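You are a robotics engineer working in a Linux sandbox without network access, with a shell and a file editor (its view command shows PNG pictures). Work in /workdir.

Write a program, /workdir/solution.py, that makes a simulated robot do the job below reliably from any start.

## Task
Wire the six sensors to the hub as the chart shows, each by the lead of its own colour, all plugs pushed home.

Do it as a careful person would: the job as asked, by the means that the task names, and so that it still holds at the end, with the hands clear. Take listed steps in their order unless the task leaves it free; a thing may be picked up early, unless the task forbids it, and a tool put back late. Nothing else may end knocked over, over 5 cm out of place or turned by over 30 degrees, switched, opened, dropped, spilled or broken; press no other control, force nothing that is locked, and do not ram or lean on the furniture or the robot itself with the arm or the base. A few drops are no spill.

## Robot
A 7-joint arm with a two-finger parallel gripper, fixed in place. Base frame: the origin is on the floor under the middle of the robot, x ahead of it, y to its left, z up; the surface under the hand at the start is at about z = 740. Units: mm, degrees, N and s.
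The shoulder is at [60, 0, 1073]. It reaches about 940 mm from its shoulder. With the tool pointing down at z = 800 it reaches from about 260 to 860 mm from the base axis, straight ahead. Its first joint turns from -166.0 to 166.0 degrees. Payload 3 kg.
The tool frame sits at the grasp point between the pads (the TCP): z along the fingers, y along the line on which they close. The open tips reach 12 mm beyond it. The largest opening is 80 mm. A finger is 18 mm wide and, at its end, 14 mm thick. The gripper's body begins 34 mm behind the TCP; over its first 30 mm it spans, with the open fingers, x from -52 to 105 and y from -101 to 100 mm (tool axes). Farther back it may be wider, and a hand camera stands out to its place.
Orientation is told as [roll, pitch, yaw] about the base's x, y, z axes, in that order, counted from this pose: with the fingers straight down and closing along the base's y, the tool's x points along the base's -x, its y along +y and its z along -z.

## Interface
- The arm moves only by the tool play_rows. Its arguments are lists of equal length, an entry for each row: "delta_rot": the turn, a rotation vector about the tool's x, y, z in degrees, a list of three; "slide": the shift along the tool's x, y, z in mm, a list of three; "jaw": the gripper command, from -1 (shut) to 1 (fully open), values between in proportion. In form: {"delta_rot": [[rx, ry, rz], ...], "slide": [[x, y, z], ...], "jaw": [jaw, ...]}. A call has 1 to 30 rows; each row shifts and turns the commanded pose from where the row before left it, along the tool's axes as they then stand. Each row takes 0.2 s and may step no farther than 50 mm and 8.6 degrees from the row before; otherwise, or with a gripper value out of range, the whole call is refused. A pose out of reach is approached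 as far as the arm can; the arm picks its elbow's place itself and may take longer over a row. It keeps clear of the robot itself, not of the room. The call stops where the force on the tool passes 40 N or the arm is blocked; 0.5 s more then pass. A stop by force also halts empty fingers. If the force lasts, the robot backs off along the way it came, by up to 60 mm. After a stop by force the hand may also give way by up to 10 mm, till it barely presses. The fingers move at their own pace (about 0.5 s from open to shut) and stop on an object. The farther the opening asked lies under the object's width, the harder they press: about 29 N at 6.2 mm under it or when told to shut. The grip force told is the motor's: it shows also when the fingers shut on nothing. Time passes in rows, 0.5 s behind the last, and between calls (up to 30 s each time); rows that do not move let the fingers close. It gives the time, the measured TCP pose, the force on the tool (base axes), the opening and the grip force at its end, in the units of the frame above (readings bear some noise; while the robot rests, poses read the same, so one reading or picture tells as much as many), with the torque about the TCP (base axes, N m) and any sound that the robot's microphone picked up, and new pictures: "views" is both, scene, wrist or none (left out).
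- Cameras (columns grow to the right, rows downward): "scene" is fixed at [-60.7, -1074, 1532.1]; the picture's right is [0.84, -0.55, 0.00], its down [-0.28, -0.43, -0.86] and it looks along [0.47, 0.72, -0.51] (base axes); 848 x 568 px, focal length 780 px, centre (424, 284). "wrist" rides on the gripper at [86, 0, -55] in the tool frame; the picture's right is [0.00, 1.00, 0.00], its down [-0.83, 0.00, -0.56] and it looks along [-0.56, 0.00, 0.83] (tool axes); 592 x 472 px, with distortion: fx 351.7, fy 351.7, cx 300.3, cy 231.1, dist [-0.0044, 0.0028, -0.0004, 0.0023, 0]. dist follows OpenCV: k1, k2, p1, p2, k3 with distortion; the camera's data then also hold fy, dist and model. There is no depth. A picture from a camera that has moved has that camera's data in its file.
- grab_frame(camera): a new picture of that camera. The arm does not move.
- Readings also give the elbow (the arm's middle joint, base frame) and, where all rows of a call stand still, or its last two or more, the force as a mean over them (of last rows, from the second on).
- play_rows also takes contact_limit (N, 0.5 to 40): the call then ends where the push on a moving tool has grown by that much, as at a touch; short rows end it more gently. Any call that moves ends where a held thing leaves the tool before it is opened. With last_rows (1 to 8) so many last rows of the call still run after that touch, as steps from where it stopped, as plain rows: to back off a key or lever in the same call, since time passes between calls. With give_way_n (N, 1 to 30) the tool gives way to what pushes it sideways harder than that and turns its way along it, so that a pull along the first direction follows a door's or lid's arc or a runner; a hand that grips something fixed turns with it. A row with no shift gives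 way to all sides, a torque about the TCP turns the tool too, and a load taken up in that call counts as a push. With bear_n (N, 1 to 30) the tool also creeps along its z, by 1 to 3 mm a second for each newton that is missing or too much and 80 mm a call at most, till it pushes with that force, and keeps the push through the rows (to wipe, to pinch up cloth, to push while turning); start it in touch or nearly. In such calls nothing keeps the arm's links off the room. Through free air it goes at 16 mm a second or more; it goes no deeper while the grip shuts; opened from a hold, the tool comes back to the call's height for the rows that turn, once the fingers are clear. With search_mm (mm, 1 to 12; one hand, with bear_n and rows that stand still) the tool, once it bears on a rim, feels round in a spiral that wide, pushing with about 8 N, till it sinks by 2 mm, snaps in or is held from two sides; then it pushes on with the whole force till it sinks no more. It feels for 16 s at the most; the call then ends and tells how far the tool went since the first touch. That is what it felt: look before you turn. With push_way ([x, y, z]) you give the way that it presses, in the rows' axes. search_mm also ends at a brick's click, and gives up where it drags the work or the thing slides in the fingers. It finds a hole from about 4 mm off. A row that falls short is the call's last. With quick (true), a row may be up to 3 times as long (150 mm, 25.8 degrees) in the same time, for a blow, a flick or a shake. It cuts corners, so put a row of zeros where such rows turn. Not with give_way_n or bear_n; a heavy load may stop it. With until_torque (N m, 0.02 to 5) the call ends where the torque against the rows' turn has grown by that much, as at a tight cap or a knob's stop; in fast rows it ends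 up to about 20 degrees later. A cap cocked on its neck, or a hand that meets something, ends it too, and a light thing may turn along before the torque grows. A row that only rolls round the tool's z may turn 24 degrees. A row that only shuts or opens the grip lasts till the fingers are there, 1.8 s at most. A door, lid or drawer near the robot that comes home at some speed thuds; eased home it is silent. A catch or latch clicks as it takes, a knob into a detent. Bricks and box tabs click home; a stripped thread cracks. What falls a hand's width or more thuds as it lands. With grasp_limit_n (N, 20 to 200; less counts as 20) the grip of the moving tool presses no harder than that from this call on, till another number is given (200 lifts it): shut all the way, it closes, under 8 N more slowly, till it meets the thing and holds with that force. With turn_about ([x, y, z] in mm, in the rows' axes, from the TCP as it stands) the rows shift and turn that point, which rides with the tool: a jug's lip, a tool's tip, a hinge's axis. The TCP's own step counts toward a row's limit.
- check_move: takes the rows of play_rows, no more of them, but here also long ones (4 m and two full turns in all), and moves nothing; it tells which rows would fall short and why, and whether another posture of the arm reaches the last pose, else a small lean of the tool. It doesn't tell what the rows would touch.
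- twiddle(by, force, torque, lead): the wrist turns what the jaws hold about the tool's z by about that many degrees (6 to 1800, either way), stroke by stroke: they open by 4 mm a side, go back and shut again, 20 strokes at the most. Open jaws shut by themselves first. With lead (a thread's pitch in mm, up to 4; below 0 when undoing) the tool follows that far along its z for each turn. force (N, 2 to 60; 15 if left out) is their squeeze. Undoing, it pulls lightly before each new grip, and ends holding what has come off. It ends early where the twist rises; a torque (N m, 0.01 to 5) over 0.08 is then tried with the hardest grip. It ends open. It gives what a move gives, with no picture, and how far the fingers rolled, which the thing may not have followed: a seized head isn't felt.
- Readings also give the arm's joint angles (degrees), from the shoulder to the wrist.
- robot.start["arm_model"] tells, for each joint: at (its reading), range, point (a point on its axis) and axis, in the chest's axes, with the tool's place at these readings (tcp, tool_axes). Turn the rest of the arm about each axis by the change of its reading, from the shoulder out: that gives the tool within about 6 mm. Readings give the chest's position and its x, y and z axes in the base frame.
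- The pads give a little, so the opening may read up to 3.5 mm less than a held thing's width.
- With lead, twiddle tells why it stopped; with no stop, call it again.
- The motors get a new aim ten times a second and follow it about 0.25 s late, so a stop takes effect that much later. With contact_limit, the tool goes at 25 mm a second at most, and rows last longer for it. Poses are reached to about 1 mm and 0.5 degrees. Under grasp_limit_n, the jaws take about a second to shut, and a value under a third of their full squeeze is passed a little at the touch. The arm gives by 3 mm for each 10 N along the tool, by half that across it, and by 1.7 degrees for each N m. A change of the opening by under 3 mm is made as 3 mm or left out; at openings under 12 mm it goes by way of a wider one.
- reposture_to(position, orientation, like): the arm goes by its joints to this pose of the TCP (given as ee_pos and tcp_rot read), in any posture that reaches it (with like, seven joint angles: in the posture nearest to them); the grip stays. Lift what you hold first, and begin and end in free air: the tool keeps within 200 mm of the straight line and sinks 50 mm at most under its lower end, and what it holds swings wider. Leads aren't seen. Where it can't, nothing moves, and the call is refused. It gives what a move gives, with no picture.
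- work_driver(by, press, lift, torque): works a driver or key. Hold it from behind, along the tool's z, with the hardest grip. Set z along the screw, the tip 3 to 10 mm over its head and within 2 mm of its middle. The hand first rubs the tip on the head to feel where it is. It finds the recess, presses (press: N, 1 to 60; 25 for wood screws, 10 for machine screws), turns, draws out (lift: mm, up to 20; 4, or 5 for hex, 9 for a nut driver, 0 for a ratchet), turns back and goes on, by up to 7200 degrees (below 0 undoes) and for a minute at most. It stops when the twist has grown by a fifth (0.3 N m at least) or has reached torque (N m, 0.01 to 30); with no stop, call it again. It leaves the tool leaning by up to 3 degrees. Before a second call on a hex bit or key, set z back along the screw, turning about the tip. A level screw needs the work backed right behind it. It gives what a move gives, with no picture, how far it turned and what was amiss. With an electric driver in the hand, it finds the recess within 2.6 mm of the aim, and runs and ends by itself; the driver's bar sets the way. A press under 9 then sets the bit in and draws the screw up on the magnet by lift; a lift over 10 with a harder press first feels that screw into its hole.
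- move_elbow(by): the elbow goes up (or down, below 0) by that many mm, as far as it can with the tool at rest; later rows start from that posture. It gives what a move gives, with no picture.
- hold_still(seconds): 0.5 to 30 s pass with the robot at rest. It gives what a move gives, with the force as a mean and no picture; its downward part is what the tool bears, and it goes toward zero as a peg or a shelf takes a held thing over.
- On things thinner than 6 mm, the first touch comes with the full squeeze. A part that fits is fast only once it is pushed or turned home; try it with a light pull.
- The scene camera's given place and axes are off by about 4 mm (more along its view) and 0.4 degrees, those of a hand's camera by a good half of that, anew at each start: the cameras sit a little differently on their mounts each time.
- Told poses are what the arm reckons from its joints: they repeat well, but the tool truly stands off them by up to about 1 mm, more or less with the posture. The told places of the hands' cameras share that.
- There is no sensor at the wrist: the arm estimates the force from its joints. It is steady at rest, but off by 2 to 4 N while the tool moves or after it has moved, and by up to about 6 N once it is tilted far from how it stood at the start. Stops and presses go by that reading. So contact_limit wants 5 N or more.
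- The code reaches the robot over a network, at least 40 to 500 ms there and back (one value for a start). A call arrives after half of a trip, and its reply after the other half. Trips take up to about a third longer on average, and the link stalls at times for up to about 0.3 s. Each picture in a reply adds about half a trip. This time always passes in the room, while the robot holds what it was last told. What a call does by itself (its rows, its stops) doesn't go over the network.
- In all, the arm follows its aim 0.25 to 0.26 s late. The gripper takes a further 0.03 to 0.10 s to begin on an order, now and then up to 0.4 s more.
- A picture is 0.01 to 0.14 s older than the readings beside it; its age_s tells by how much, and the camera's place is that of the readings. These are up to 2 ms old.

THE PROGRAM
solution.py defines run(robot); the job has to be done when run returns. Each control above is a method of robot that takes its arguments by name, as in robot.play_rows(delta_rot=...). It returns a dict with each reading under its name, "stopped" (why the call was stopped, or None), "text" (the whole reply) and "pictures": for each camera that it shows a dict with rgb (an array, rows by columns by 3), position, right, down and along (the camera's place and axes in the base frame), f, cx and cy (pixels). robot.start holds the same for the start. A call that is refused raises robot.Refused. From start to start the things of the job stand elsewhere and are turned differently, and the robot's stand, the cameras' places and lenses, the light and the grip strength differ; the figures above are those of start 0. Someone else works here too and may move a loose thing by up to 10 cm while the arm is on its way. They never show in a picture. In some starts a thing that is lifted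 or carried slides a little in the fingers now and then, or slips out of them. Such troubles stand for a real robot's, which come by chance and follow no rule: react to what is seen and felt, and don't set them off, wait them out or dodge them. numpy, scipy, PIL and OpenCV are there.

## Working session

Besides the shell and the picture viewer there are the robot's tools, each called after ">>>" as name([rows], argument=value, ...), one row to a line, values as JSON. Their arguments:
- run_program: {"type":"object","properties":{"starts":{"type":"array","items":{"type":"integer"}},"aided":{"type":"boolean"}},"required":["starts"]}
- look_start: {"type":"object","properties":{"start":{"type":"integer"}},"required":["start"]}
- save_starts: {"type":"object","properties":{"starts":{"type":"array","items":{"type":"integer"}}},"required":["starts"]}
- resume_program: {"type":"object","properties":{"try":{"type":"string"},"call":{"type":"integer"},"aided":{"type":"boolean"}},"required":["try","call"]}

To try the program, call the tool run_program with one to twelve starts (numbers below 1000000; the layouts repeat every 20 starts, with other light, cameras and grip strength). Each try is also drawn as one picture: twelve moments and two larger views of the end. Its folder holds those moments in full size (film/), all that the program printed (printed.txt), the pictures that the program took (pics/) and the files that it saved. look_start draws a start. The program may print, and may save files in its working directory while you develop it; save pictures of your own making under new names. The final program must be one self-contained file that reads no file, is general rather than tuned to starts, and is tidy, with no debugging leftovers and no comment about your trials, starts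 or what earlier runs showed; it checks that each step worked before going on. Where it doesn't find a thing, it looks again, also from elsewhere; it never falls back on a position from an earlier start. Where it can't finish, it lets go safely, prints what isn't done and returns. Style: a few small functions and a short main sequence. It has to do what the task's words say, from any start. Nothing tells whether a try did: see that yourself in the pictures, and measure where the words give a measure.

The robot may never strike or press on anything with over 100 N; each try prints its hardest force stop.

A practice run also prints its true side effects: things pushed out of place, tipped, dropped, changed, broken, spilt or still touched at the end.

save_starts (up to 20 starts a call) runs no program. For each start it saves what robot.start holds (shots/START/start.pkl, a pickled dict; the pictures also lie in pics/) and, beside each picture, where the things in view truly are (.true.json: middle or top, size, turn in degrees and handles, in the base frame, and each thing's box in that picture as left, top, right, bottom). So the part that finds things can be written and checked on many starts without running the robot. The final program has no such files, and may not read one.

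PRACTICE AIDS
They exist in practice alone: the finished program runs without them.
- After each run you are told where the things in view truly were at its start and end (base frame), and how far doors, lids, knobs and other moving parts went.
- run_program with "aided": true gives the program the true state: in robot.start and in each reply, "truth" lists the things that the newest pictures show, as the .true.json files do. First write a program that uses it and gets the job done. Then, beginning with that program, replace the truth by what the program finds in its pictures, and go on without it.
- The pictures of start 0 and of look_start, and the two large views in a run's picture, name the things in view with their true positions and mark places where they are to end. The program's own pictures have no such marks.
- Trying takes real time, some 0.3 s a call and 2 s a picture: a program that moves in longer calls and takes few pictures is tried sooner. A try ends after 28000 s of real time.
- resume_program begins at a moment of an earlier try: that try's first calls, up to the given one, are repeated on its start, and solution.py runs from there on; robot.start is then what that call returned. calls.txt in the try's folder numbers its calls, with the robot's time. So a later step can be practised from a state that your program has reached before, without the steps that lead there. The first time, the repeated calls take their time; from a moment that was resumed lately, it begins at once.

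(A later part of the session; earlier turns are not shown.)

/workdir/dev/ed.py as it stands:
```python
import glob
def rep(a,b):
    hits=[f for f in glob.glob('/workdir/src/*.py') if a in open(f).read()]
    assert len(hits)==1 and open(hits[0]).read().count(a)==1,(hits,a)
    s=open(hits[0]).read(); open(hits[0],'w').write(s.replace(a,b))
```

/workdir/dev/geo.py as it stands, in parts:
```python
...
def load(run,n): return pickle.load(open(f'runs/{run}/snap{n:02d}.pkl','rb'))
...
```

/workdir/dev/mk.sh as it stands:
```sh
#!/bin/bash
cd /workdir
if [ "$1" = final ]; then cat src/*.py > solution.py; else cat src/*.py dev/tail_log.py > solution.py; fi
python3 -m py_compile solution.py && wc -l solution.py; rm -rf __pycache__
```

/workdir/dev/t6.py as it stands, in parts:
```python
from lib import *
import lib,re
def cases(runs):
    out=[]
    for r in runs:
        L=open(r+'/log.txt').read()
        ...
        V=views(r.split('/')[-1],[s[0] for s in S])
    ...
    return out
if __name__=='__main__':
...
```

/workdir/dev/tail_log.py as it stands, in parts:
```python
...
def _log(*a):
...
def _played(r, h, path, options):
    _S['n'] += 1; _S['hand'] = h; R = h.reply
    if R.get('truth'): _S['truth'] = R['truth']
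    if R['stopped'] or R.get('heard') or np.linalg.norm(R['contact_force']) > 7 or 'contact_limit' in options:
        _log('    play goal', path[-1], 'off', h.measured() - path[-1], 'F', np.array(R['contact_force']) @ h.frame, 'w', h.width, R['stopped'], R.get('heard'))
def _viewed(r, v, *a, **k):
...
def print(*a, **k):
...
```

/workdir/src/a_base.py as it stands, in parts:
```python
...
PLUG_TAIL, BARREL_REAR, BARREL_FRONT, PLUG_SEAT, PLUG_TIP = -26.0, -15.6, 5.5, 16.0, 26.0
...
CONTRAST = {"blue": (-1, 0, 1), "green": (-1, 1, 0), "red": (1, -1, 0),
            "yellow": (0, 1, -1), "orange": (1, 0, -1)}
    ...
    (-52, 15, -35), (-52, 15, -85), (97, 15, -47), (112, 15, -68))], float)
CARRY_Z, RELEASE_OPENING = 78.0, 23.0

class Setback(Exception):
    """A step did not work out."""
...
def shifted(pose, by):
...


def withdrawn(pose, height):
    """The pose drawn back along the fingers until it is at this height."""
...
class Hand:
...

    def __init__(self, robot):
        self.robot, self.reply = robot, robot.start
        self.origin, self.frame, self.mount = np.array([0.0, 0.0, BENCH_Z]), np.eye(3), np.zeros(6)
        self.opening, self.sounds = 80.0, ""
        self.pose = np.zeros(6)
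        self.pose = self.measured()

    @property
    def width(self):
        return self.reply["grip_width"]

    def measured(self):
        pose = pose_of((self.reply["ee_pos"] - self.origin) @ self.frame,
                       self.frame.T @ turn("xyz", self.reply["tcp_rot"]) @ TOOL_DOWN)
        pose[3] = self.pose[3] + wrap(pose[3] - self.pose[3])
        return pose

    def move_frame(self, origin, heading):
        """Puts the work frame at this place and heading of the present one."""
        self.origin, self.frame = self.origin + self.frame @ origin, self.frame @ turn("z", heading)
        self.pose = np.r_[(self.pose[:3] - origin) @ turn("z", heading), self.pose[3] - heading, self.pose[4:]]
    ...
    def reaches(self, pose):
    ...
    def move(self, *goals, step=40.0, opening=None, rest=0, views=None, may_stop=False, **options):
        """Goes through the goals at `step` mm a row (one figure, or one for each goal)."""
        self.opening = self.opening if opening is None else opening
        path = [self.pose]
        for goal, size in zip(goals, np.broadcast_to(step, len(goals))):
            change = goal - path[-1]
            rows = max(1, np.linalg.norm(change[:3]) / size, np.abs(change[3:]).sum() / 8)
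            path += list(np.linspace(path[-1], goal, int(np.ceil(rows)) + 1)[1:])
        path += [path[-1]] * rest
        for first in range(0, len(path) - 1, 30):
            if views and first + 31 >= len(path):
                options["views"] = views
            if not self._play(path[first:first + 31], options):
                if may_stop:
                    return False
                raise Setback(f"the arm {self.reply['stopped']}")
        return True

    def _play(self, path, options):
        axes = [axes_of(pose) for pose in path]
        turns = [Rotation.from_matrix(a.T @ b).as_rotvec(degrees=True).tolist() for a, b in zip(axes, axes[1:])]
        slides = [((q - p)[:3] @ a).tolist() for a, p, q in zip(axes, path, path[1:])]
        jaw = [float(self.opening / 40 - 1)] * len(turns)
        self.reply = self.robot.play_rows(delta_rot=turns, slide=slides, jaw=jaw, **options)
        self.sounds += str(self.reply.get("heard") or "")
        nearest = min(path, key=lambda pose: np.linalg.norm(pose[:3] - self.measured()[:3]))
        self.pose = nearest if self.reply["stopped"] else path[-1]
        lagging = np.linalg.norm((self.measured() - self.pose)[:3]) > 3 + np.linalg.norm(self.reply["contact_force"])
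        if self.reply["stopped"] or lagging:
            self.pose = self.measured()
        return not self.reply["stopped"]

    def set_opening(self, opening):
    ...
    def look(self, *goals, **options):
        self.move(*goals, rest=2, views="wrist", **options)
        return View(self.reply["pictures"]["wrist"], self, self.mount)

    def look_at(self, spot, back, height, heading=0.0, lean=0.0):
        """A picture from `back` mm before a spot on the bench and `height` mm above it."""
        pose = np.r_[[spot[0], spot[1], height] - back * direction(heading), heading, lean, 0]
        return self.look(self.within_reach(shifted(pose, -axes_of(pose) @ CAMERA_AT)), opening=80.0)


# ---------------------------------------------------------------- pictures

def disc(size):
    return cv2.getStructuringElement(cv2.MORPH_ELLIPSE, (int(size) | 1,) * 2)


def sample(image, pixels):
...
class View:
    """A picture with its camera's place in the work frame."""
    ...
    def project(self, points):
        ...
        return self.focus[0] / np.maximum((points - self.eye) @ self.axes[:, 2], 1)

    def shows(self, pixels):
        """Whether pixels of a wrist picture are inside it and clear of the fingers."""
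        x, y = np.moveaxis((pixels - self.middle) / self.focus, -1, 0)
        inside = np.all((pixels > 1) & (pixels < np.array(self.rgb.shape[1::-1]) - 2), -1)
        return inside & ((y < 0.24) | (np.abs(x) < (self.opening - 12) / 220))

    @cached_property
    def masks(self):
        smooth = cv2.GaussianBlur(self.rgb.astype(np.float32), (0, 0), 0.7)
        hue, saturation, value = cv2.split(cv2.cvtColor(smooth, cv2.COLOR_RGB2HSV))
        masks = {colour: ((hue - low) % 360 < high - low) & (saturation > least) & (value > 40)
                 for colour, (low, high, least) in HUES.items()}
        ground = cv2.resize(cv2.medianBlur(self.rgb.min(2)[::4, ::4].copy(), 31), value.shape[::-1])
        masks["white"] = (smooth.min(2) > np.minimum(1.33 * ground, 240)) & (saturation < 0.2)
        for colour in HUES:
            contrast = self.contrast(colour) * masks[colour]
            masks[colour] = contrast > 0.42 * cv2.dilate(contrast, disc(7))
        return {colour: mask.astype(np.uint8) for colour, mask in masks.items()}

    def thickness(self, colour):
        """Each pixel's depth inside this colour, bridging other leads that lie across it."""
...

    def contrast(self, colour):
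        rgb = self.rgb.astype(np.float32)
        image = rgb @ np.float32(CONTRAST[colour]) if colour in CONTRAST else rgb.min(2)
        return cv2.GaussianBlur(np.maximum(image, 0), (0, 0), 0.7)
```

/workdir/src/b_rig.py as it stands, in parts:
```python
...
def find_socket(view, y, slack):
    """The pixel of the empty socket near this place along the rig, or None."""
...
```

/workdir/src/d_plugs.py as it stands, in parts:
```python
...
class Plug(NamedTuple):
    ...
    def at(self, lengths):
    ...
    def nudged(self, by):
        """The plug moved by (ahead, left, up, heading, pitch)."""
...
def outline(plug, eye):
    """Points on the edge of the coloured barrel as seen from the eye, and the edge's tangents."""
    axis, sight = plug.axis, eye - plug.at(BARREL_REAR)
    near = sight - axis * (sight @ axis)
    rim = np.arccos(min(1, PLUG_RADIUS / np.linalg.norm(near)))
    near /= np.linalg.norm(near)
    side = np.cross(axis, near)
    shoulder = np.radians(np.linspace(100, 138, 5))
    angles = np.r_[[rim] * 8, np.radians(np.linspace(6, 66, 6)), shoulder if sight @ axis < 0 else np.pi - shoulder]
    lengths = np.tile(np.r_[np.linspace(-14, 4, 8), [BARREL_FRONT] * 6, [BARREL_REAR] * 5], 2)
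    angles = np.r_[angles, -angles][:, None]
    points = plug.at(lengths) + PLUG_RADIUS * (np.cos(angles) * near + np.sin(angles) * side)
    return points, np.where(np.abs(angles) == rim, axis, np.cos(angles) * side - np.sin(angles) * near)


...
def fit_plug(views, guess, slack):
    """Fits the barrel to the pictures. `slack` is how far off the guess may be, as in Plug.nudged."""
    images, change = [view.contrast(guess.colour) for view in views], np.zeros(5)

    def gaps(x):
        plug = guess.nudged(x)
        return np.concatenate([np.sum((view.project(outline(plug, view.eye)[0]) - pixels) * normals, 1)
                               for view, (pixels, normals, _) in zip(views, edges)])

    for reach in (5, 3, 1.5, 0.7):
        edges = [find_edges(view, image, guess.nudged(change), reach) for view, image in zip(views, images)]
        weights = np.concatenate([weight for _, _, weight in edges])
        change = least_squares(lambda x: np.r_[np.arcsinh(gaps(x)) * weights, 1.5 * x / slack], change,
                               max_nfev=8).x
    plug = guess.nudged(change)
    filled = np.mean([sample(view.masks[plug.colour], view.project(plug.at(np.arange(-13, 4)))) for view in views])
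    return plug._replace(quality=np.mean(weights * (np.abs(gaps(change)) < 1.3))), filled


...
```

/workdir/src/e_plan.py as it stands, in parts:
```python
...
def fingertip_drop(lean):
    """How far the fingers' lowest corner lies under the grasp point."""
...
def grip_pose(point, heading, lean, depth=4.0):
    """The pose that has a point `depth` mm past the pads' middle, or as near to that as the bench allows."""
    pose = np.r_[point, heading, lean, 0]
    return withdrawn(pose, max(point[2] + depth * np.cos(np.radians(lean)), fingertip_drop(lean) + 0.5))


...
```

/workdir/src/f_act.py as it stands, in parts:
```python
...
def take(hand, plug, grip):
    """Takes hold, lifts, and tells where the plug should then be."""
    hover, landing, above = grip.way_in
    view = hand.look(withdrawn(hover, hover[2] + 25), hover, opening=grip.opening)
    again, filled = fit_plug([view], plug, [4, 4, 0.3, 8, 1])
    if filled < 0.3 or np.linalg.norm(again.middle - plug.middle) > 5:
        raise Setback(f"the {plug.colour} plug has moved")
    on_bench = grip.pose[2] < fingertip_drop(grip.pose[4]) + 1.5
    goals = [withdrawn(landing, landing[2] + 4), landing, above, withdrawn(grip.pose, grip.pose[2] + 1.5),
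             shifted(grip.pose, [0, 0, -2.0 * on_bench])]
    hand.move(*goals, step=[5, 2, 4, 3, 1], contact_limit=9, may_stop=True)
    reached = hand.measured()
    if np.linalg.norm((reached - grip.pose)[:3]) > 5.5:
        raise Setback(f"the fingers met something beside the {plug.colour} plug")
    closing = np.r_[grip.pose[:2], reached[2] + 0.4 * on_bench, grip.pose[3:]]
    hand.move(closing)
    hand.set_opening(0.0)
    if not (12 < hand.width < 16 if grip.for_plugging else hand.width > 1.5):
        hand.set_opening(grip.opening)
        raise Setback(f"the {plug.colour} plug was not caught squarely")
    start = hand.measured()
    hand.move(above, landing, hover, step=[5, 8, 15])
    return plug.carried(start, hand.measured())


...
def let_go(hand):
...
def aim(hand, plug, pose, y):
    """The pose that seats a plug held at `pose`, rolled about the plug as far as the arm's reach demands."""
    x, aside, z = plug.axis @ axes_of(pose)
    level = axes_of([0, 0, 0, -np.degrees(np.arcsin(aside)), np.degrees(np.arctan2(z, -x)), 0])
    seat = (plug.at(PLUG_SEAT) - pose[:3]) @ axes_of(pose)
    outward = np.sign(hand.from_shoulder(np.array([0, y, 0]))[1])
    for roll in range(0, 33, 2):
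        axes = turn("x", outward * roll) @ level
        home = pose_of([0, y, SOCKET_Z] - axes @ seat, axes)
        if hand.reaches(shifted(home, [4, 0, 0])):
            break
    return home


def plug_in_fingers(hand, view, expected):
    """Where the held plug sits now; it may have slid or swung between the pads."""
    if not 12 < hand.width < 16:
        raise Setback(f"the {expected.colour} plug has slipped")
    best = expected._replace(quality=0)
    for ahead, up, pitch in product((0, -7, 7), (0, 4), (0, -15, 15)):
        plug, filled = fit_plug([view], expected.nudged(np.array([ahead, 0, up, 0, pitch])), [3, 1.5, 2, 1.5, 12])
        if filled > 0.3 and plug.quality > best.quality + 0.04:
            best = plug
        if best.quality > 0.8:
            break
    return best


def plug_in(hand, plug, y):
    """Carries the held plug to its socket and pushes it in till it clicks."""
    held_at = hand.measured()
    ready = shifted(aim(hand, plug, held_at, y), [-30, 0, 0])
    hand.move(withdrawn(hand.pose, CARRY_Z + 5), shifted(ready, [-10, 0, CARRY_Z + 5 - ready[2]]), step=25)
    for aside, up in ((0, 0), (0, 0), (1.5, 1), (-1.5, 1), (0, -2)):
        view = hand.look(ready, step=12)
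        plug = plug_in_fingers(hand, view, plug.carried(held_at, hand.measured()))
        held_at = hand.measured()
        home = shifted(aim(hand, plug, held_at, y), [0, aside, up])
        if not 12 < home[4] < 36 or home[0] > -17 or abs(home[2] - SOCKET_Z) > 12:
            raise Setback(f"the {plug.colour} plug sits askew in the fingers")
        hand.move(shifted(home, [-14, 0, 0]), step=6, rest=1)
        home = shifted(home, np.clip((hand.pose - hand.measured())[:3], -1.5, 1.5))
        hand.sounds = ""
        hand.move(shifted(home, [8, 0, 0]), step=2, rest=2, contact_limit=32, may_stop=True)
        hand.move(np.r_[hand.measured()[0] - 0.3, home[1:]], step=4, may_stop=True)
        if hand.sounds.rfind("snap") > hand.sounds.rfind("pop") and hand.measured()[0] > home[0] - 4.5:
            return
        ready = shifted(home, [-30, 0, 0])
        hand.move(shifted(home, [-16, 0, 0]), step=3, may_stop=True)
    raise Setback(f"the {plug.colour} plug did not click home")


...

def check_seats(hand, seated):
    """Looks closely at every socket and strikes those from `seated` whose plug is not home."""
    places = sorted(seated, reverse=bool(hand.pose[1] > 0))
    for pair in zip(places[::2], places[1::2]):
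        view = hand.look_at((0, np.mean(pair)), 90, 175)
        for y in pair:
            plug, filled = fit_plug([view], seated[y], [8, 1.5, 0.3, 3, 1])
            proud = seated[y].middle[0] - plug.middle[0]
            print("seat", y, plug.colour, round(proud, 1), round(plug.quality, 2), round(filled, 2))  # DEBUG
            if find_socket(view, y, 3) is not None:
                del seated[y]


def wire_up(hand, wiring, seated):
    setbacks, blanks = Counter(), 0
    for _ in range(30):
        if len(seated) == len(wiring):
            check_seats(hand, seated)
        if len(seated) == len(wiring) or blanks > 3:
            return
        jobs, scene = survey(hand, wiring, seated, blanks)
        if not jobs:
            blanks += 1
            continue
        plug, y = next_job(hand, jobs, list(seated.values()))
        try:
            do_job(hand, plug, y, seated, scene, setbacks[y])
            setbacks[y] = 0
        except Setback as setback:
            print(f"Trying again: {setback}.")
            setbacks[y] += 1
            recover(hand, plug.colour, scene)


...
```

View /workdir/v/a.png

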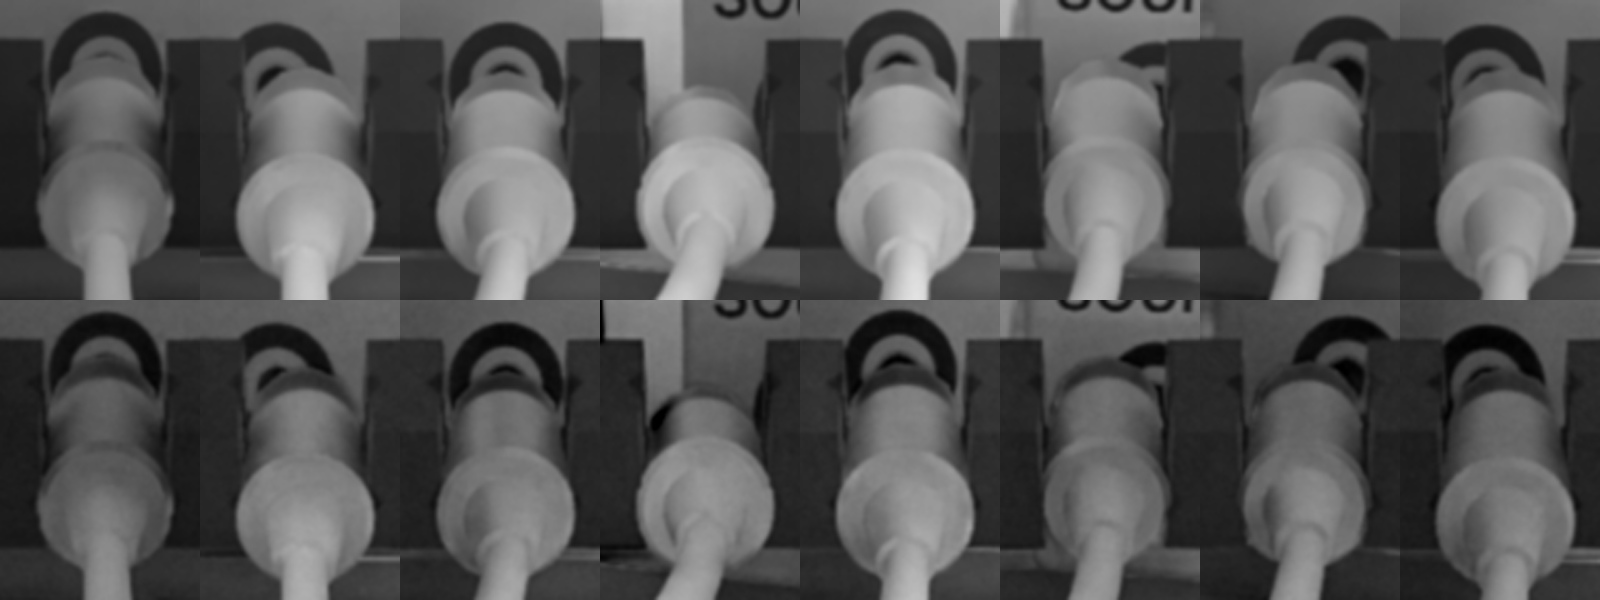

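```bash
cd /workdir/dev; python3 - <<'E'
from ed import rep
rep('''    def contrast(self, colour):
        rgb = self.rgb.astype(np.float32)
        image = rgb @ np.float32(CONTRAST[colour]) if colour in CONTRAST else rgb.min(2)
        return cv2.GaussianBlur(np.maximum(image, 0), (0, 0), 0.7)
''','''    def contrast(self, colour, samples=None):
        """An image that is bright in this colour. White needs sample pixels, to tell it from warmer metal."""
        if colour in CONTRAST:
            return np.maximum(self.smooth @ np.float32(CONTRAST[colour]), 0)
        warmth = self.smooth[..., 0] - self.smooth[..., 2]
        return np.maximum(self.smooth.min(2) - 3 * np.maximum(warmth - np.median(sample(warmth, samples)), 0), 0)
''')
rep('''    @cached_property
    def masks(self):
        smooth = cv2.GaussianBlur(self.rgb.astype(np.float32), (0, 0), 0.7)
        hue, saturation, value = cv2.split(cv2.cvtColor(smooth, cv2.COLOR_RGB2HSV))''','''    @cached_property
    def smooth(self):
        return cv2.GaussianBlur(self.rgb.astype(np.float32), (0, 0), 0.7)

    @cached_property
    def masks(self):
        hue, saturation, value = cv2.split(cv2.cvtColor(self.smooth, cv2.COLOR_RGB2HSV))''')
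rep("(smooth.min(2) > np.minimum","(self.smooth.min(2) > np.minimum")
rep('''    images, change = [view.contrast(guess.colour) for view in views], np.zeros(5)
''','''    barrel, change = np.arange(-13, 4), np.zeros(5)
    images = [view.contrast(guess.colour, view.project(guess.at(barrel))) for view in views]
''')
rep("plug.at(np.arange(-13, 4))","plug.at(barrel)")
rep("    shoulder = np.radians(np.linspace(100, 138, 5))\n","    shoulder = np.linspace(rim + 0.2, 2.4, 5)\n")
rep('''        nearest = min(path, key=lambda pose: np.linalg.norm(pose[:3] - self.measured()[:3]))
        self.pose = nearest if self.reply["stopped"] else path[-1]
        lagging = np.linalg.norm((self.measured() - self.pose)[:3]) > 3 + np.linalg.norm(self.reply["contact_force"])
        if self.reply["stopped"] or lagging:
            self.pose = self.measured()
        return not self.reply["stopped"]
''','''        stopped, now, self.pose = self.reply["stopped"], self.measured(), path[-1]
        if stopped:
            line = np.linspace(path[:-1], path[1:], 21).reshape(-1, 6)
            self.pose = line[np.linalg.norm((line - now)[:, :3], axis=1).argmin()] if "row's line" in stopped else now
        if np.abs(now - self.pose).max() > 3 + 0.4 * np.linalg.norm(self.force):
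            self.pose = now
        return not stopped
''')
rep('''    def measured(self):
''','''    @property
    def force(self):
        return self.reply["contact_force"] @ self.frame

    def measured(self):
''')
rep("fingertip_drop(lean) + 0.5))","fingertip_drop(lean) + 1))")
rep('''    on_bench = grip.pose[2] < fingertip_drop(grip.pose[4]) + 1.5
    goals = [withdrawn(landing, landing[2] + 4), landing, above, withdrawn(grip.pose, grip.pose[2] + 1.5),
             shifted(grip.pose, [0, 0, -2.0 * on_bench])]
    hand.move(*goals, step=[5, 2, 4, 3, 1], contact_limit=9, may_stop=True)
    reached = hand.measured()
    if np.linalg.norm((reached - grip.pose)[:3]) > 5.5:
        raise Setback(f"the fingers met something beside the {plug.colour} plug")
    closing = np.r_[grip.pose[:2], reached[2] + 0.4 * on_bench, grip.pose[3:]]
    hand.move(closing)
    hand.set_opening(0.0)
''','''    goals = [withdrawn(landing, landing[2] + 4), landing, above, withdrawn(grip.pose, grip.pose[2] + 1.5), grip.pose]
    hand.move(*goals, step=[5, 2.2, 4, 3, 0.6], contact_limit=9, may_stop=True)
    if np.linalg.norm((hand.measured() - grip.pose)[:3]) > 4.5:
        raise Setback(f"the fingers met something beside the {plug.colour} plug")
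    hand.set_opening(0.0)
''')
rep('''            rows = max(1, np.linalg.norm(change[:3]) / size, np.abs(change[3:]).sum() / 8)
            path += list(np.linspace(path[-1], goal, int(np.ceil(rows)) + 1)[1:])
''','''            rows = max(np.linalg.norm(change[:3]) / size, np.abs(change[3:]).sum() / 8)
            path += list(np.linspace(path[-1], goal, int(np.ceil(rows - 1e-3)) + 1)[1:])
''')
rep('''        return View(self.reply["pictures"]["wrist"], self, self.mount)
''','''        return View(self.reply["pictures"]["wrist"], self, self.mount)

    def settle_at(self, goal, step):
        """Goes to the goal and trims away what the arm falls short by. Gives the trim."""
        trim = np.zeros(3)
        for _ in range(3):
            self.move(shifted(goal, trim), step=step, rest=1)
            error = (goal - self.measured())[:3]
            trim += error
            if np.linalg.norm(error) < 1.2:
                break
        return trim
''')
rep('''    best = expected._replace(quality=0)
    for ahead, up, pitch in product((0, -7, 7), (0, 4), (0, -15, 15)):
        plug, filled = fit_plug([view], expected.nudged(np.array([ahead, 0, up, 0, pitch])), [3, 1.5, 2, 1.5, 12])
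        if filled > 0.3 and plug.quality > best.quality + 0.04:
            best = plug
        if best.quality > 0.8:
            break
    return best
''','''    best, best_score = expected, 0.35
    for ahead, up, pitch in product((0, -7, 7), (0, 4), (0, -15, 15)):
        plug, filled = fit_plug([view], expected.nudged(np.array([ahead, 0, up, 0, pitch])), [2, 1.5, 2, 1, 12])
        score = plug.quality - abs(plug.pitch - expected.pitch) / 150 - np.linalg.norm(plug.middle - expected.middle) / 80
        if filled > 0.3 and score > best_score:
            best, best_score = plug, score
        if best_score > 0.75:
            break
    return best
''')
rep('''def plug_in(hand, plug, y):''','''def press(hand, pose, force):
    """Pushes toward the rig from the pose at which the held plug should be home, till it bears this force."""
    hand.sounds, x = "", pose[0]
    for _ in range(3):
        x = min(x + 2.5 + (force + min(hand.force[0], 0)) / 3.5, FINGERS_NEAREST)
        pushed = hand.move(np.r_[x, pose[1:]], step=2, rest=2, contact_limit=force + 12, may_stop=True)
        if not pushed or hand.clicked or -hand.force[0] > force - 3:
            break
    hand.move(np.r_[hand.measured()[0] - 0.3, pose[1:]], step=4, may_stop=True)


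def plug_in(hand, plug, y):''')
rep('''        hand.move(shifted(home, [-14, 0, 0]), step=6, rest=1)
        home = shifted(home, np.clip((hand.pose - hand.measured())[:3], -1.5, 1.5))
        hand.sounds = ""
        hand.move(shifted(home, [8, 0, 0]), step=2, rest=2, contact_limit=32, may_stop=True)
        hand.move(np.r_[hand.measured()[0] - 0.3, home[1:]], step=4, may_stop=True)
        if hand.sounds.rfind("snap") > hand.sounds.rfind("pop") and hand.measured()[0] > home[0] - 4.5:
            return
''','''        press(hand, shifted(home, hand.settle_at(shifted(home, [-15, 0, 0]), step=6)), force)
        if hand.clicked:
            return
''')
rep("    for aside, up in ((0, 0), (0, 0), (1.5, 1), (-1.5, 1), (0, -2)):","    for aside, up, force in ((0, 0, 19), (0, 0, 24), (0, -2, 20), (1.5, 1.5, 20), (-1.5, 1.5, 20)):")
rep("if not 12 < home[4] < 36 or","if not 9 < home[4] < 36 or")
rep('''    def measured(self):
''','''    @property
    def clicked(self):
        return self.sounds.rfind("snap") > self.sounds.rfind("pop")

    def measured(self):
''')
rep("CARRY_Z, RELEASE_OPENING = 78.0, 23.0","CARRY_Z, RELEASE_OPENING, FINGERS_NEAREST = 78.0, 23.0, -8.0")
rep("if hand.reaches(shifted(home, [4, 0, 0])):","if hand.reaches(shifted(home, [7, 0, 0])):")
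s=open('../src/f_act.py').read()
a=s.index("def check_seats"); b=s.index("def wire_up")
s=s[:a]+'''def push_home(hand, plug, y):
    """Takes a plug that stands out of its socket and pushes it in again."""
    pose = grip_pose(plug.at(-4), 0, 19)
    home = aim(hand, plug, pose, y)
    pose = shifted(home, [plug.middle[0] + PLUG_SEAT, 0, 0])
    hand.move(withdrawn(pose, CARRY_Z + 40), withdrawn(pose, CARRY_Z), opening=RELEASE_OPENING + 2)
    if hand.move(pose, step=4, contact_limit=9, may_stop=True):
        hand.set_opening(0.0)
        press(hand, home, 19)
    let_go(hand)


def check_seats(hand, seated):
    """Looks closely at every socket and tells whether all plugs were found home.

    Plugs that stand out are pushed in; those that have come out are struck from `seated`."""
    places, all_home = sorted(seated, reverse=bool(hand.pose[1] > 0)), True
    for pair in zip(places[::2], places[1::2]):
        view = hand.look_at((0, np.mean(pair)), 90, 175)
        for y in pair:
            fits = [fit_plug([view], seated[y].nudged(np.array([-out, 0, 0, 0, 0])), [8, 1.5, 0.3, 3, 1]) for out in (0, 7)]
            plug, filled = max(fits, key=lambda fit: fit[0].quality)
            proud = -PLUG_SEAT - plug.middle[0]
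            print("seat", y, plug.colour, round(proud, 1), round(plug.quality, 2), round(filled, 2))  # DEBUG
            if filled < 0.3 or proud > 10 or find_socket(view, y, 3) is not None:
                del seated[y]
            elif proud > 1:
                push_home(hand, seated[y].nudged(np.array([-proud, 0, 0, 0, 0])), y)
            all_home &= y in seated and proud <= 1
    return all_home


'''+s[b:]
open('../src/f_act.py','w').write(s)
rep('''        if len(seated) == len(wiring):
            check_seats(hand, seated)
        if len(seated) == len(wiring) or blanks > 3:
            return
''','''        for _ in range(3):
            if len(seated) == len(wiring) and check_seats(hand, seated):
                return
        if len(seated) == len(wiring) or blanks > 3:
            return
''')
s=open('tail_log.py').read()
s=s.replace("R['stopped'], R.get('heard'))","(R['stopped'] or '')[11:75].replace('the force on the tool','F'), R.get('heard') or '', 'elb', round(R['elbow'][2]))")
s=s.replace("    if R.get('truth')","    if _S['n'] == 1: _log(R.keys(), time.strftime('%X'))\n    if R.get('truth')")
s=s.replace("or 'contact_limit' in options:","or 'contact_limit' in options or np.abs(h.measured() - path[-1]).max() > 2.5:")
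open('tail_log.py','w').write(s)
E
cd ..; python3 dev/t6.py 007; python3 -c "
import pickle; print(pickle.load(open('shots/5/start.pkl','rb')).keys())"; dev/mk.sh
```

```text
007_start0 17 red err [ 0.7 -0.1  0.3] pitch 1.2 tipz 0.8 q0.95 | exp [ 0.3 -0.6  0.5] -0.9
007_start0 25 blue err [ 0.5 -0.4  0.1] pitch 1.0 tipz 0.5 q0.83 | exp [-0.  -1.  -0.7] 0.3
007_start0 40 green err [ 0.5  1.1 -0.1] pitch 1.4 tipz 0.5 q0.74 | exp [-0.3  0.5 -1.2] -2.6
007_start0 48 red err [0.4 1.1 0.4] pitch 0.9 tipz 0.8 q0.72 | exp [-0.1 -0.  -0.2] -0.8
007_start0 56 white err [0.3 0.5 0.4] pitch 1.8 tipz 1.2 q0.70 | exp [-0.4 -0.1 -0.4] -0.6
007_start0 64 white err [0.6 1.  0.4] pitch 1.4 tipz 1.0 q0.76 | exp [0.1 3.6 0.2] -0.5
007_start0 72 white err [-0.8  1.   0. ] pitch 0.5 tipz 0.2 q0.81 | exp [-0.2  2.1 -0.8] -0.3
007_start0 96 yellow err [0.9 0.5 0.1] pitch 0.8 tipz 0.5 q0.89 | exp [ 0.1  2.7 -1. ] -3.3
007_start0 111 yellow err [0.5 0.5 1. ] pitch 1.2 tipz 1.5 q0.86 | exp [-0.2  3.7 -0.3] 2.8
007_start0 112 yellow err [1.7 0.7 0.6] pitch 1.9 tipz 1.4 q0.95 | exp [ 3.7  0.8 -1.3] -5.6
007_start0 142 white err [1.1 0.5 0.2] pitch 0.9 tipz 0.6 q0.79 | exp [0.6 0.6 0.1] 1.4
007_start0 150 green err [ 1.  -0.1 -0.2] pitch 0.9 tipz 0.2 q0.93 | exp [ 0.3  0.3 -1.6] -1.4
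007_start0 158 blue err [ 0.3 -0.3  0.3] pitch 1.0 tipz 0.8 q0.85 | exp [-0.2 -1.3  0.6] 4.4
007_start0 166 yellow err [-5.5 -0.3  1.4] pitch -0.5 tipz 1.2 q0.87 | exp [-7.2 -0.8  0.7] 12.1
007_start0 174 white err [ 0.4 -1.9 -1. ] pitch 2.3 tipz 0.0 q0.00 | exp [ 0.4 -1.9 -1. ] 2.3
007_start0 189 white err [0.1 0.1 0.3] pitch 0.6 tipz 0.6 q0.81 | exp [-0.1 -0.4  0.3] -0.7
007_start0 197 white err [ 6.3 -0.9  1.2] pitch 12.1 tipz 6.5 q0.67 | exp [-1.2 -1.3 -0.8] -4.8
007_start0 205 white err [ 2.  -0.5  0.6] pitch 5.9 tipz 3.3 q0.53 | exp [ 0.5 -0.  -0.2] 1.1
007_start0 213 white err [-0.2 -0.2  0.8] pitch 1.2 tipz 1.4 q0.84 | exp [-0.5  0.7  0.4] -0.6
dict_keys(['stopped', 'text', 't', 'ee_pos', 'tcp_rot', 'contact_force', 'moment', 'grip_width', 'grip_force', 'joint angles', 'elbow', 'chest position', 'chest axes', 'pictures', 'arm_model'])
1053 solution.py
```

>>> run_program(starts=[1,2,3,5], aided=true)

```text
start 1: the program ran to its end; ended at 1417 s after 534 calls; force stops 0; side effects: none; picture: runs/008_start1/film.png
truly, at the start (base frame, mm): blue lead middle [238.0, 359.0, 745.0]; blue plug middle [350.0, 417.0, 748.0], turned -76.0 degrees; blue plug middle [369.0, 355.0, 747.0], turned -74.0 degrees; green lead middle [268.0, 445.0, 743.0]; green plug middle [303.0, 568.0, 747.0], turned -30.0 degrees; green plug middle [358.0, 537.0, 747.0], turned -32.0 degrees; red lead middle [387.0, 307.0, 744.0]; red plug middle [451.0, 421.0, 747.0], turned -42.0 degrees; red plug middle [495.0, 372.0, 747.0], turned -45.0 degrees; yellow lead middle [754.0, -17.0, 743.0]; yellow plug middle [749.0, 111.0, 747.0], turned -12.0 degrees; yellow plug middle [811.0, 98.0, 747.0], turned -12.0 degrees; white lead middle [444.0, 254.0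, 745.0]; white plug middle [549.0, 329.0, 747.0], turned -65.0 degrees; white plug middle [571.0, 268.0, 747.0], turned -70.0 degrees; orange lead middle [576.0, 122.0, 743.0]
truly, at the end (base frame, mm): blue lead middle [382.0, 412.0, 761.0]; blue plug middle [349.0, 582.0, 782.0], turned -44.0 degrees; blue plug middle [546.0, 386.0, 782.0], turned -45.0 degrees; green lead middle [434.0, 364.0, 761.0]; green plug middle [346.0, 547.0, 748.0], turned 21.0 degrees; red lead middle [444.0, 342.0, 759.0]; red plug middle [462.0, 469.0, 782.0], turned -45.0 degrees; red plug middle [519.0, 413.0, 782.0], turned -45.0 degrees; yellow lead middle [636.0, 169.0, 769.0]; yellow plug middle [710.0, 222.0, 782.0], turned -45.0 degrees; white lead middle [624.0, 191.0, 771.0]; white plug middle [573.0, 359.0, 782.0], turned -44.0 degrees; orange lead middle [660.0, 146.0, 767.0]; wiring chart middle [780.0, 515.0, 873.0], turned -46.0 degrees
Trying again: the red plug sits askew in the fingers.
Trying again: the red plug was not caught squarely.
Trying again: the fingers met something beside the red plug.
Trying again: the yellow plug did not click home.
Trying again: the white plug sits askew in the fingers.
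Trying again: the white plug did not click home.
Trying again: the fingers met something beside the white plug.
Trying again: the white plug sits askew in the fingers.
Trying again: the yellow plug did not click home.
Trying again: the yellow plug is not where it was seen.
Trying again: the yellow plug is not where it was seen.
Trying again: the yellow plug is not where it was seen.
Trying again: the green plug was not caught squarely.
Trying again: the green plug has moved.
11 of 12 plugs are home.

start 2: the program ran to its end; ended at 805 s after 325 calls; force stops 0; side effects: none; picture: runs/008_start2/film.png
truly, at the start (base frame, mm): blue lead middle [315.0, 393.0, 743.0]; blue plug middle [403.0, 486.0, 747.0], turned -58.0 degrees; blue plug middle [437.0, 432.0, 747.0], turned -58.0 degrees; green lead middle [346.0, 511.0, 743.0]; green plug middle [442.0, 595.0, 747.0], turned -63.0 degrees; green plug middle [471.0, 538.0, 747.0], turned -63.0 degrees; red lead middle [543.0, 325.0, 743.0]; red plug middle [586.0, 446.0, 747.0], turned -34.0 degrees; red plug middle [639.0, 410.0, 747.0], turned -34.0 degrees; yellow lead middle [804.0, 23.0, 743.0]; yellow plug middle [844.0, 145.0, 747.0], turned -32.0 degrees; yellow plug middle [898.0, 110.0, 747.0], turned -32.0 degrees; white lead middle [620.0, 212.0, 744.0]; white plug middle [667.0, 332.0, 747.0], turned -35.0 degrees; white plug middle [718.0, 294.0, 747.0], turned -38.0 degrees; orange lead middle [664.0, 165.0, 744.0]
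truly, at the end (base frame, mm): blue lead middle [315.0, 394.0, 743.0]; blue plug middle [403.0, 486.0, 747.0], turned -58.0 degrees; blue plug middle [436.0, 434.0, 748.0], turned -59.0 degrees; green lead middle [346.0, 511.0, 743.0]; green plug middle [442.0, 595.0, 747.0], turned -63.0 degrees; green plug middle [471.0, 538.0, 747.0], turned -63.0 degrees; red lead middle [473.0, 428.0, 763.0]; red plug middle [533.0, 540.0, 782.0], turned -45.0 degrees; red plug middle [589.0, 483.0, 782.0], turned -45.0 degrees; yellow lead middle [804.0, 23.0, 743.0]; yellow plug middle [844.0, 145.0, 747.0], turned -32.0 degrees; yellow plug middle [898.0, 110.0, 747.0], turned -32.0 degrees; white lead middle [618.0, 299.0, 765.0]; white plug middle [643.0, 430.0, 782.0], turned -45.0 degrees; white plug middle [715.0, 357.0, 753.0], turned -38.0 degrees; orange lead middle [723.0, 212.0, 779.0]
Trying again: the blue plug is not where it was seen.
Trying again: the orange plug did not click home.
Trying again: the blue plug is not where it was seen.
Trying again: the blue plug is not where it was seen.
Trying again: the blue plug is not where it was seen.
Trying again: the blue plug is not where it was seen.
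Trying again: the blue plug is not where it was seen.
Trying again: the blue plug is not where it was seen.
Trying again: the blue plug is not where it was seen.
Trying again: the blue plug is not where it was seen.
Trying again: the blue plug is not where it was seen.
Trying again: the blue plug is not where it was seen.
Trying again: the blue plug is not where it was seen.
Trying again: the blue plug is not where it was seen.
Trying again: the white plug cannot be reached.
Trying again: the blue plug is not where it was seen.
Trying again: the blue plug is not where it was seen.
Trying again: the white plug cannot be reached.
Trying again: the blue plug is not where it was seen.
Trying again: the white plug cannot be reached.
Trying again: the blue plug is not where it was seen.
Trying again: the blue plug is not where it was seen.
Trying again: the blue plug is not where it was seen.
Trying again: the white plug cannot be reached.
5 of 12 plugs are home.

start 3: the program ran to its end; ended at 33 s after 14 calls; force stops 0; side effects: none; picture: runs/008_start3/film.png
truly, at the start (base frame, mm): blue lead middle [450.0, 312.0, 743.0]; blue plug middle [496.0, 431.0, 747.0], turned -35.0 degrees; blue plug middle [548.0, 394.0, 747.0], turned -35.0 degrees; green lead middle [327.0, 330.0, 743.0]; green plug middle [323.0, 458.0, 747.0], turned -13.0 degrees; green plug middle [386.0, 444.0, 747.0], turned -13.0 degrees; red lead middle [504.0, 213.0, 745.0]; red plug middle [588.0, 310.0, 747.0], turned -56.0 degrees; red plug middle [624.0, 257.0, 748.0], turned -56.0 degrees; yellow lead middle [778.0, -22.0, 743.0]; yellow plug middle [854.0, 80.0, 747.0], turned -52.0 degrees; yellow plug middle [895.0, 31.0, 747.0], turned -51.0 degrees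; white lead middle [566.0, 188.0, 743.0]; white plug middle [682.0, 241.0, 747.0], turned -80.0 degrees; white plug middle [694.0, 178.0, 747.0], turned -80.0 degrees; orange lead middle [658.0, -29.0, 743.0]
truly, at the end (base frame, mm): blue lead middle [450.0, 312.0, 743.0]; blue plug middle [496.0, 431.0, 747.0], turned -35.0 degrees; blue plug middle [548.0, 394.0, 747.0], turned -35.0 degrees; green lead middle [327.0, 330.0, 743.0]; green plug middle [323.0, 458.0, 747.0], turned -13.0 degrees; green plug middle [386.0, 444.0, 747.0], turned -13.0 degrees; red lead middle [504.0, 213.0, 745.0]; red plug middle [588.0, 310.0, 747.0], turned -56.0 degrees; red plug middle [624.0, 257.0, 748.0], turned -56.0 degrees; yellow lead middle [778.0, -22.0, 743.0]; yellow plug middle [854.0, 80.0, 747.0], turned -52.0 degrees; yellow plug middle [895.0, 31.0, 747.0], turned -51.0 degrees; white lead middle [566.0, 188.0, 743.0]; white plug middle [682.0, 241.0, 747.0], turned -80.0 degrees; white plug middle [694.0, 178.0, 747.0], turned -80.0 degrees; orange lead middle [658.0, -29.0, 743.0]
Giving up: the chart could not be read.
0 of 12 plugs are home.

start 5: the program ran to its end; ended at 1347 s after 539 calls; force stops 1, the hardest at 40 N; side effects: none; picture: runs/008_start5/film.png
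truly, at the start (base frame, mm): blue lead middle [282.0, 434.0, 745.0]; blue plug middle [392.0, 499.0, 747.0], turned -74.0 degrees; blue plug middle [409.0, 438.0, 747.0], turned -74.0 degrees; green lead middle [310.0, 514.0, 743.0]; green plug middle [380.0, 596.0, 747.0], turned -31.0 degrees; green plug middle [434.0, 563.0, 747.0], turned -31.0 degrees; red lead middle [374.0, 431.0, 743.0]; red plug middle [480.0, 503.0, 747.0], turned -70.0 degrees; red plug middle [502.0, 443.0, 747.0], turned -70.0 degrees; yellow lead middle [674.0, 102.0, 743.0]; yellow plug middle [767.0, 190.0, 747.0], turned -61.0 degrees; yellow plug middle [798.0, 134.0, 747.0], turned -61.0 degrees; white lead middle [493.0, 377.0, 743.0]; white plug middle [572.0, 485.0, 747.0], turned -74.0 degrees; white plug middle [590.0, 423.0, 747.0], turned -74.0 degrees; orange lead middle [620.0, 226.0, 743.0]
truly, at the end (base frame, mm): blue lead middle [427.0, 528.0, 768.0]; blue plug middle [385.0, 688.0, 782.0], turned -45.0 degrees; blue plug middle [581.0, 492.0, 782.0], turned 139.0 degrees; green lead middle [461.0, 471.0, 766.0]; green plug middle [441.0, 631.0, 781.0], turned -44.0 degrees; green plug middle [635.0, 438.0, 782.0], turned -45.0 degrees; red lead middle [454.0, 472.0, 760.0]; red plug middle [498.0, 575.0, 782.0], turned -45.0 degrees; red plug middle [554.0, 519.0, 781.0], turned -45.0 degrees; yellow lead middle [634.0, 267.0, 760.0]; yellow plug middle [688.0, 384.0, 782.0], turned -45.0 degrees; yellow plug middle [745.0, 328.0, 782.0], turned -45.0 degrees; white lead middle [644.0, 290.0, 767.0]; white plug middle [608.0, 465.0, 782.0], turned -45.0 degrees; white plug middle [802.0, 271.0, 782.0], turned -45.0 degrees; orange lead middle [690.0, 243.0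, 761.0]
Trying again: the fingers met something beside the white plug.
Trying again: the fingers met something beside the white plug.
Trying again: the white plug is not where it was seen.
Trying again: the fingers met something beside the white plug.
Trying again: the white plug sits askew in the fingers.
Trying again: the orange plug was not caught squarely.
Trying again: the blue plug did not click home.
Trying again: the red plug did not click home.
Trying again: the red plug sits askew in the fingers.
Trying again: the red plug sits askew in the fingers.
12 of 12 plugs are home.
```

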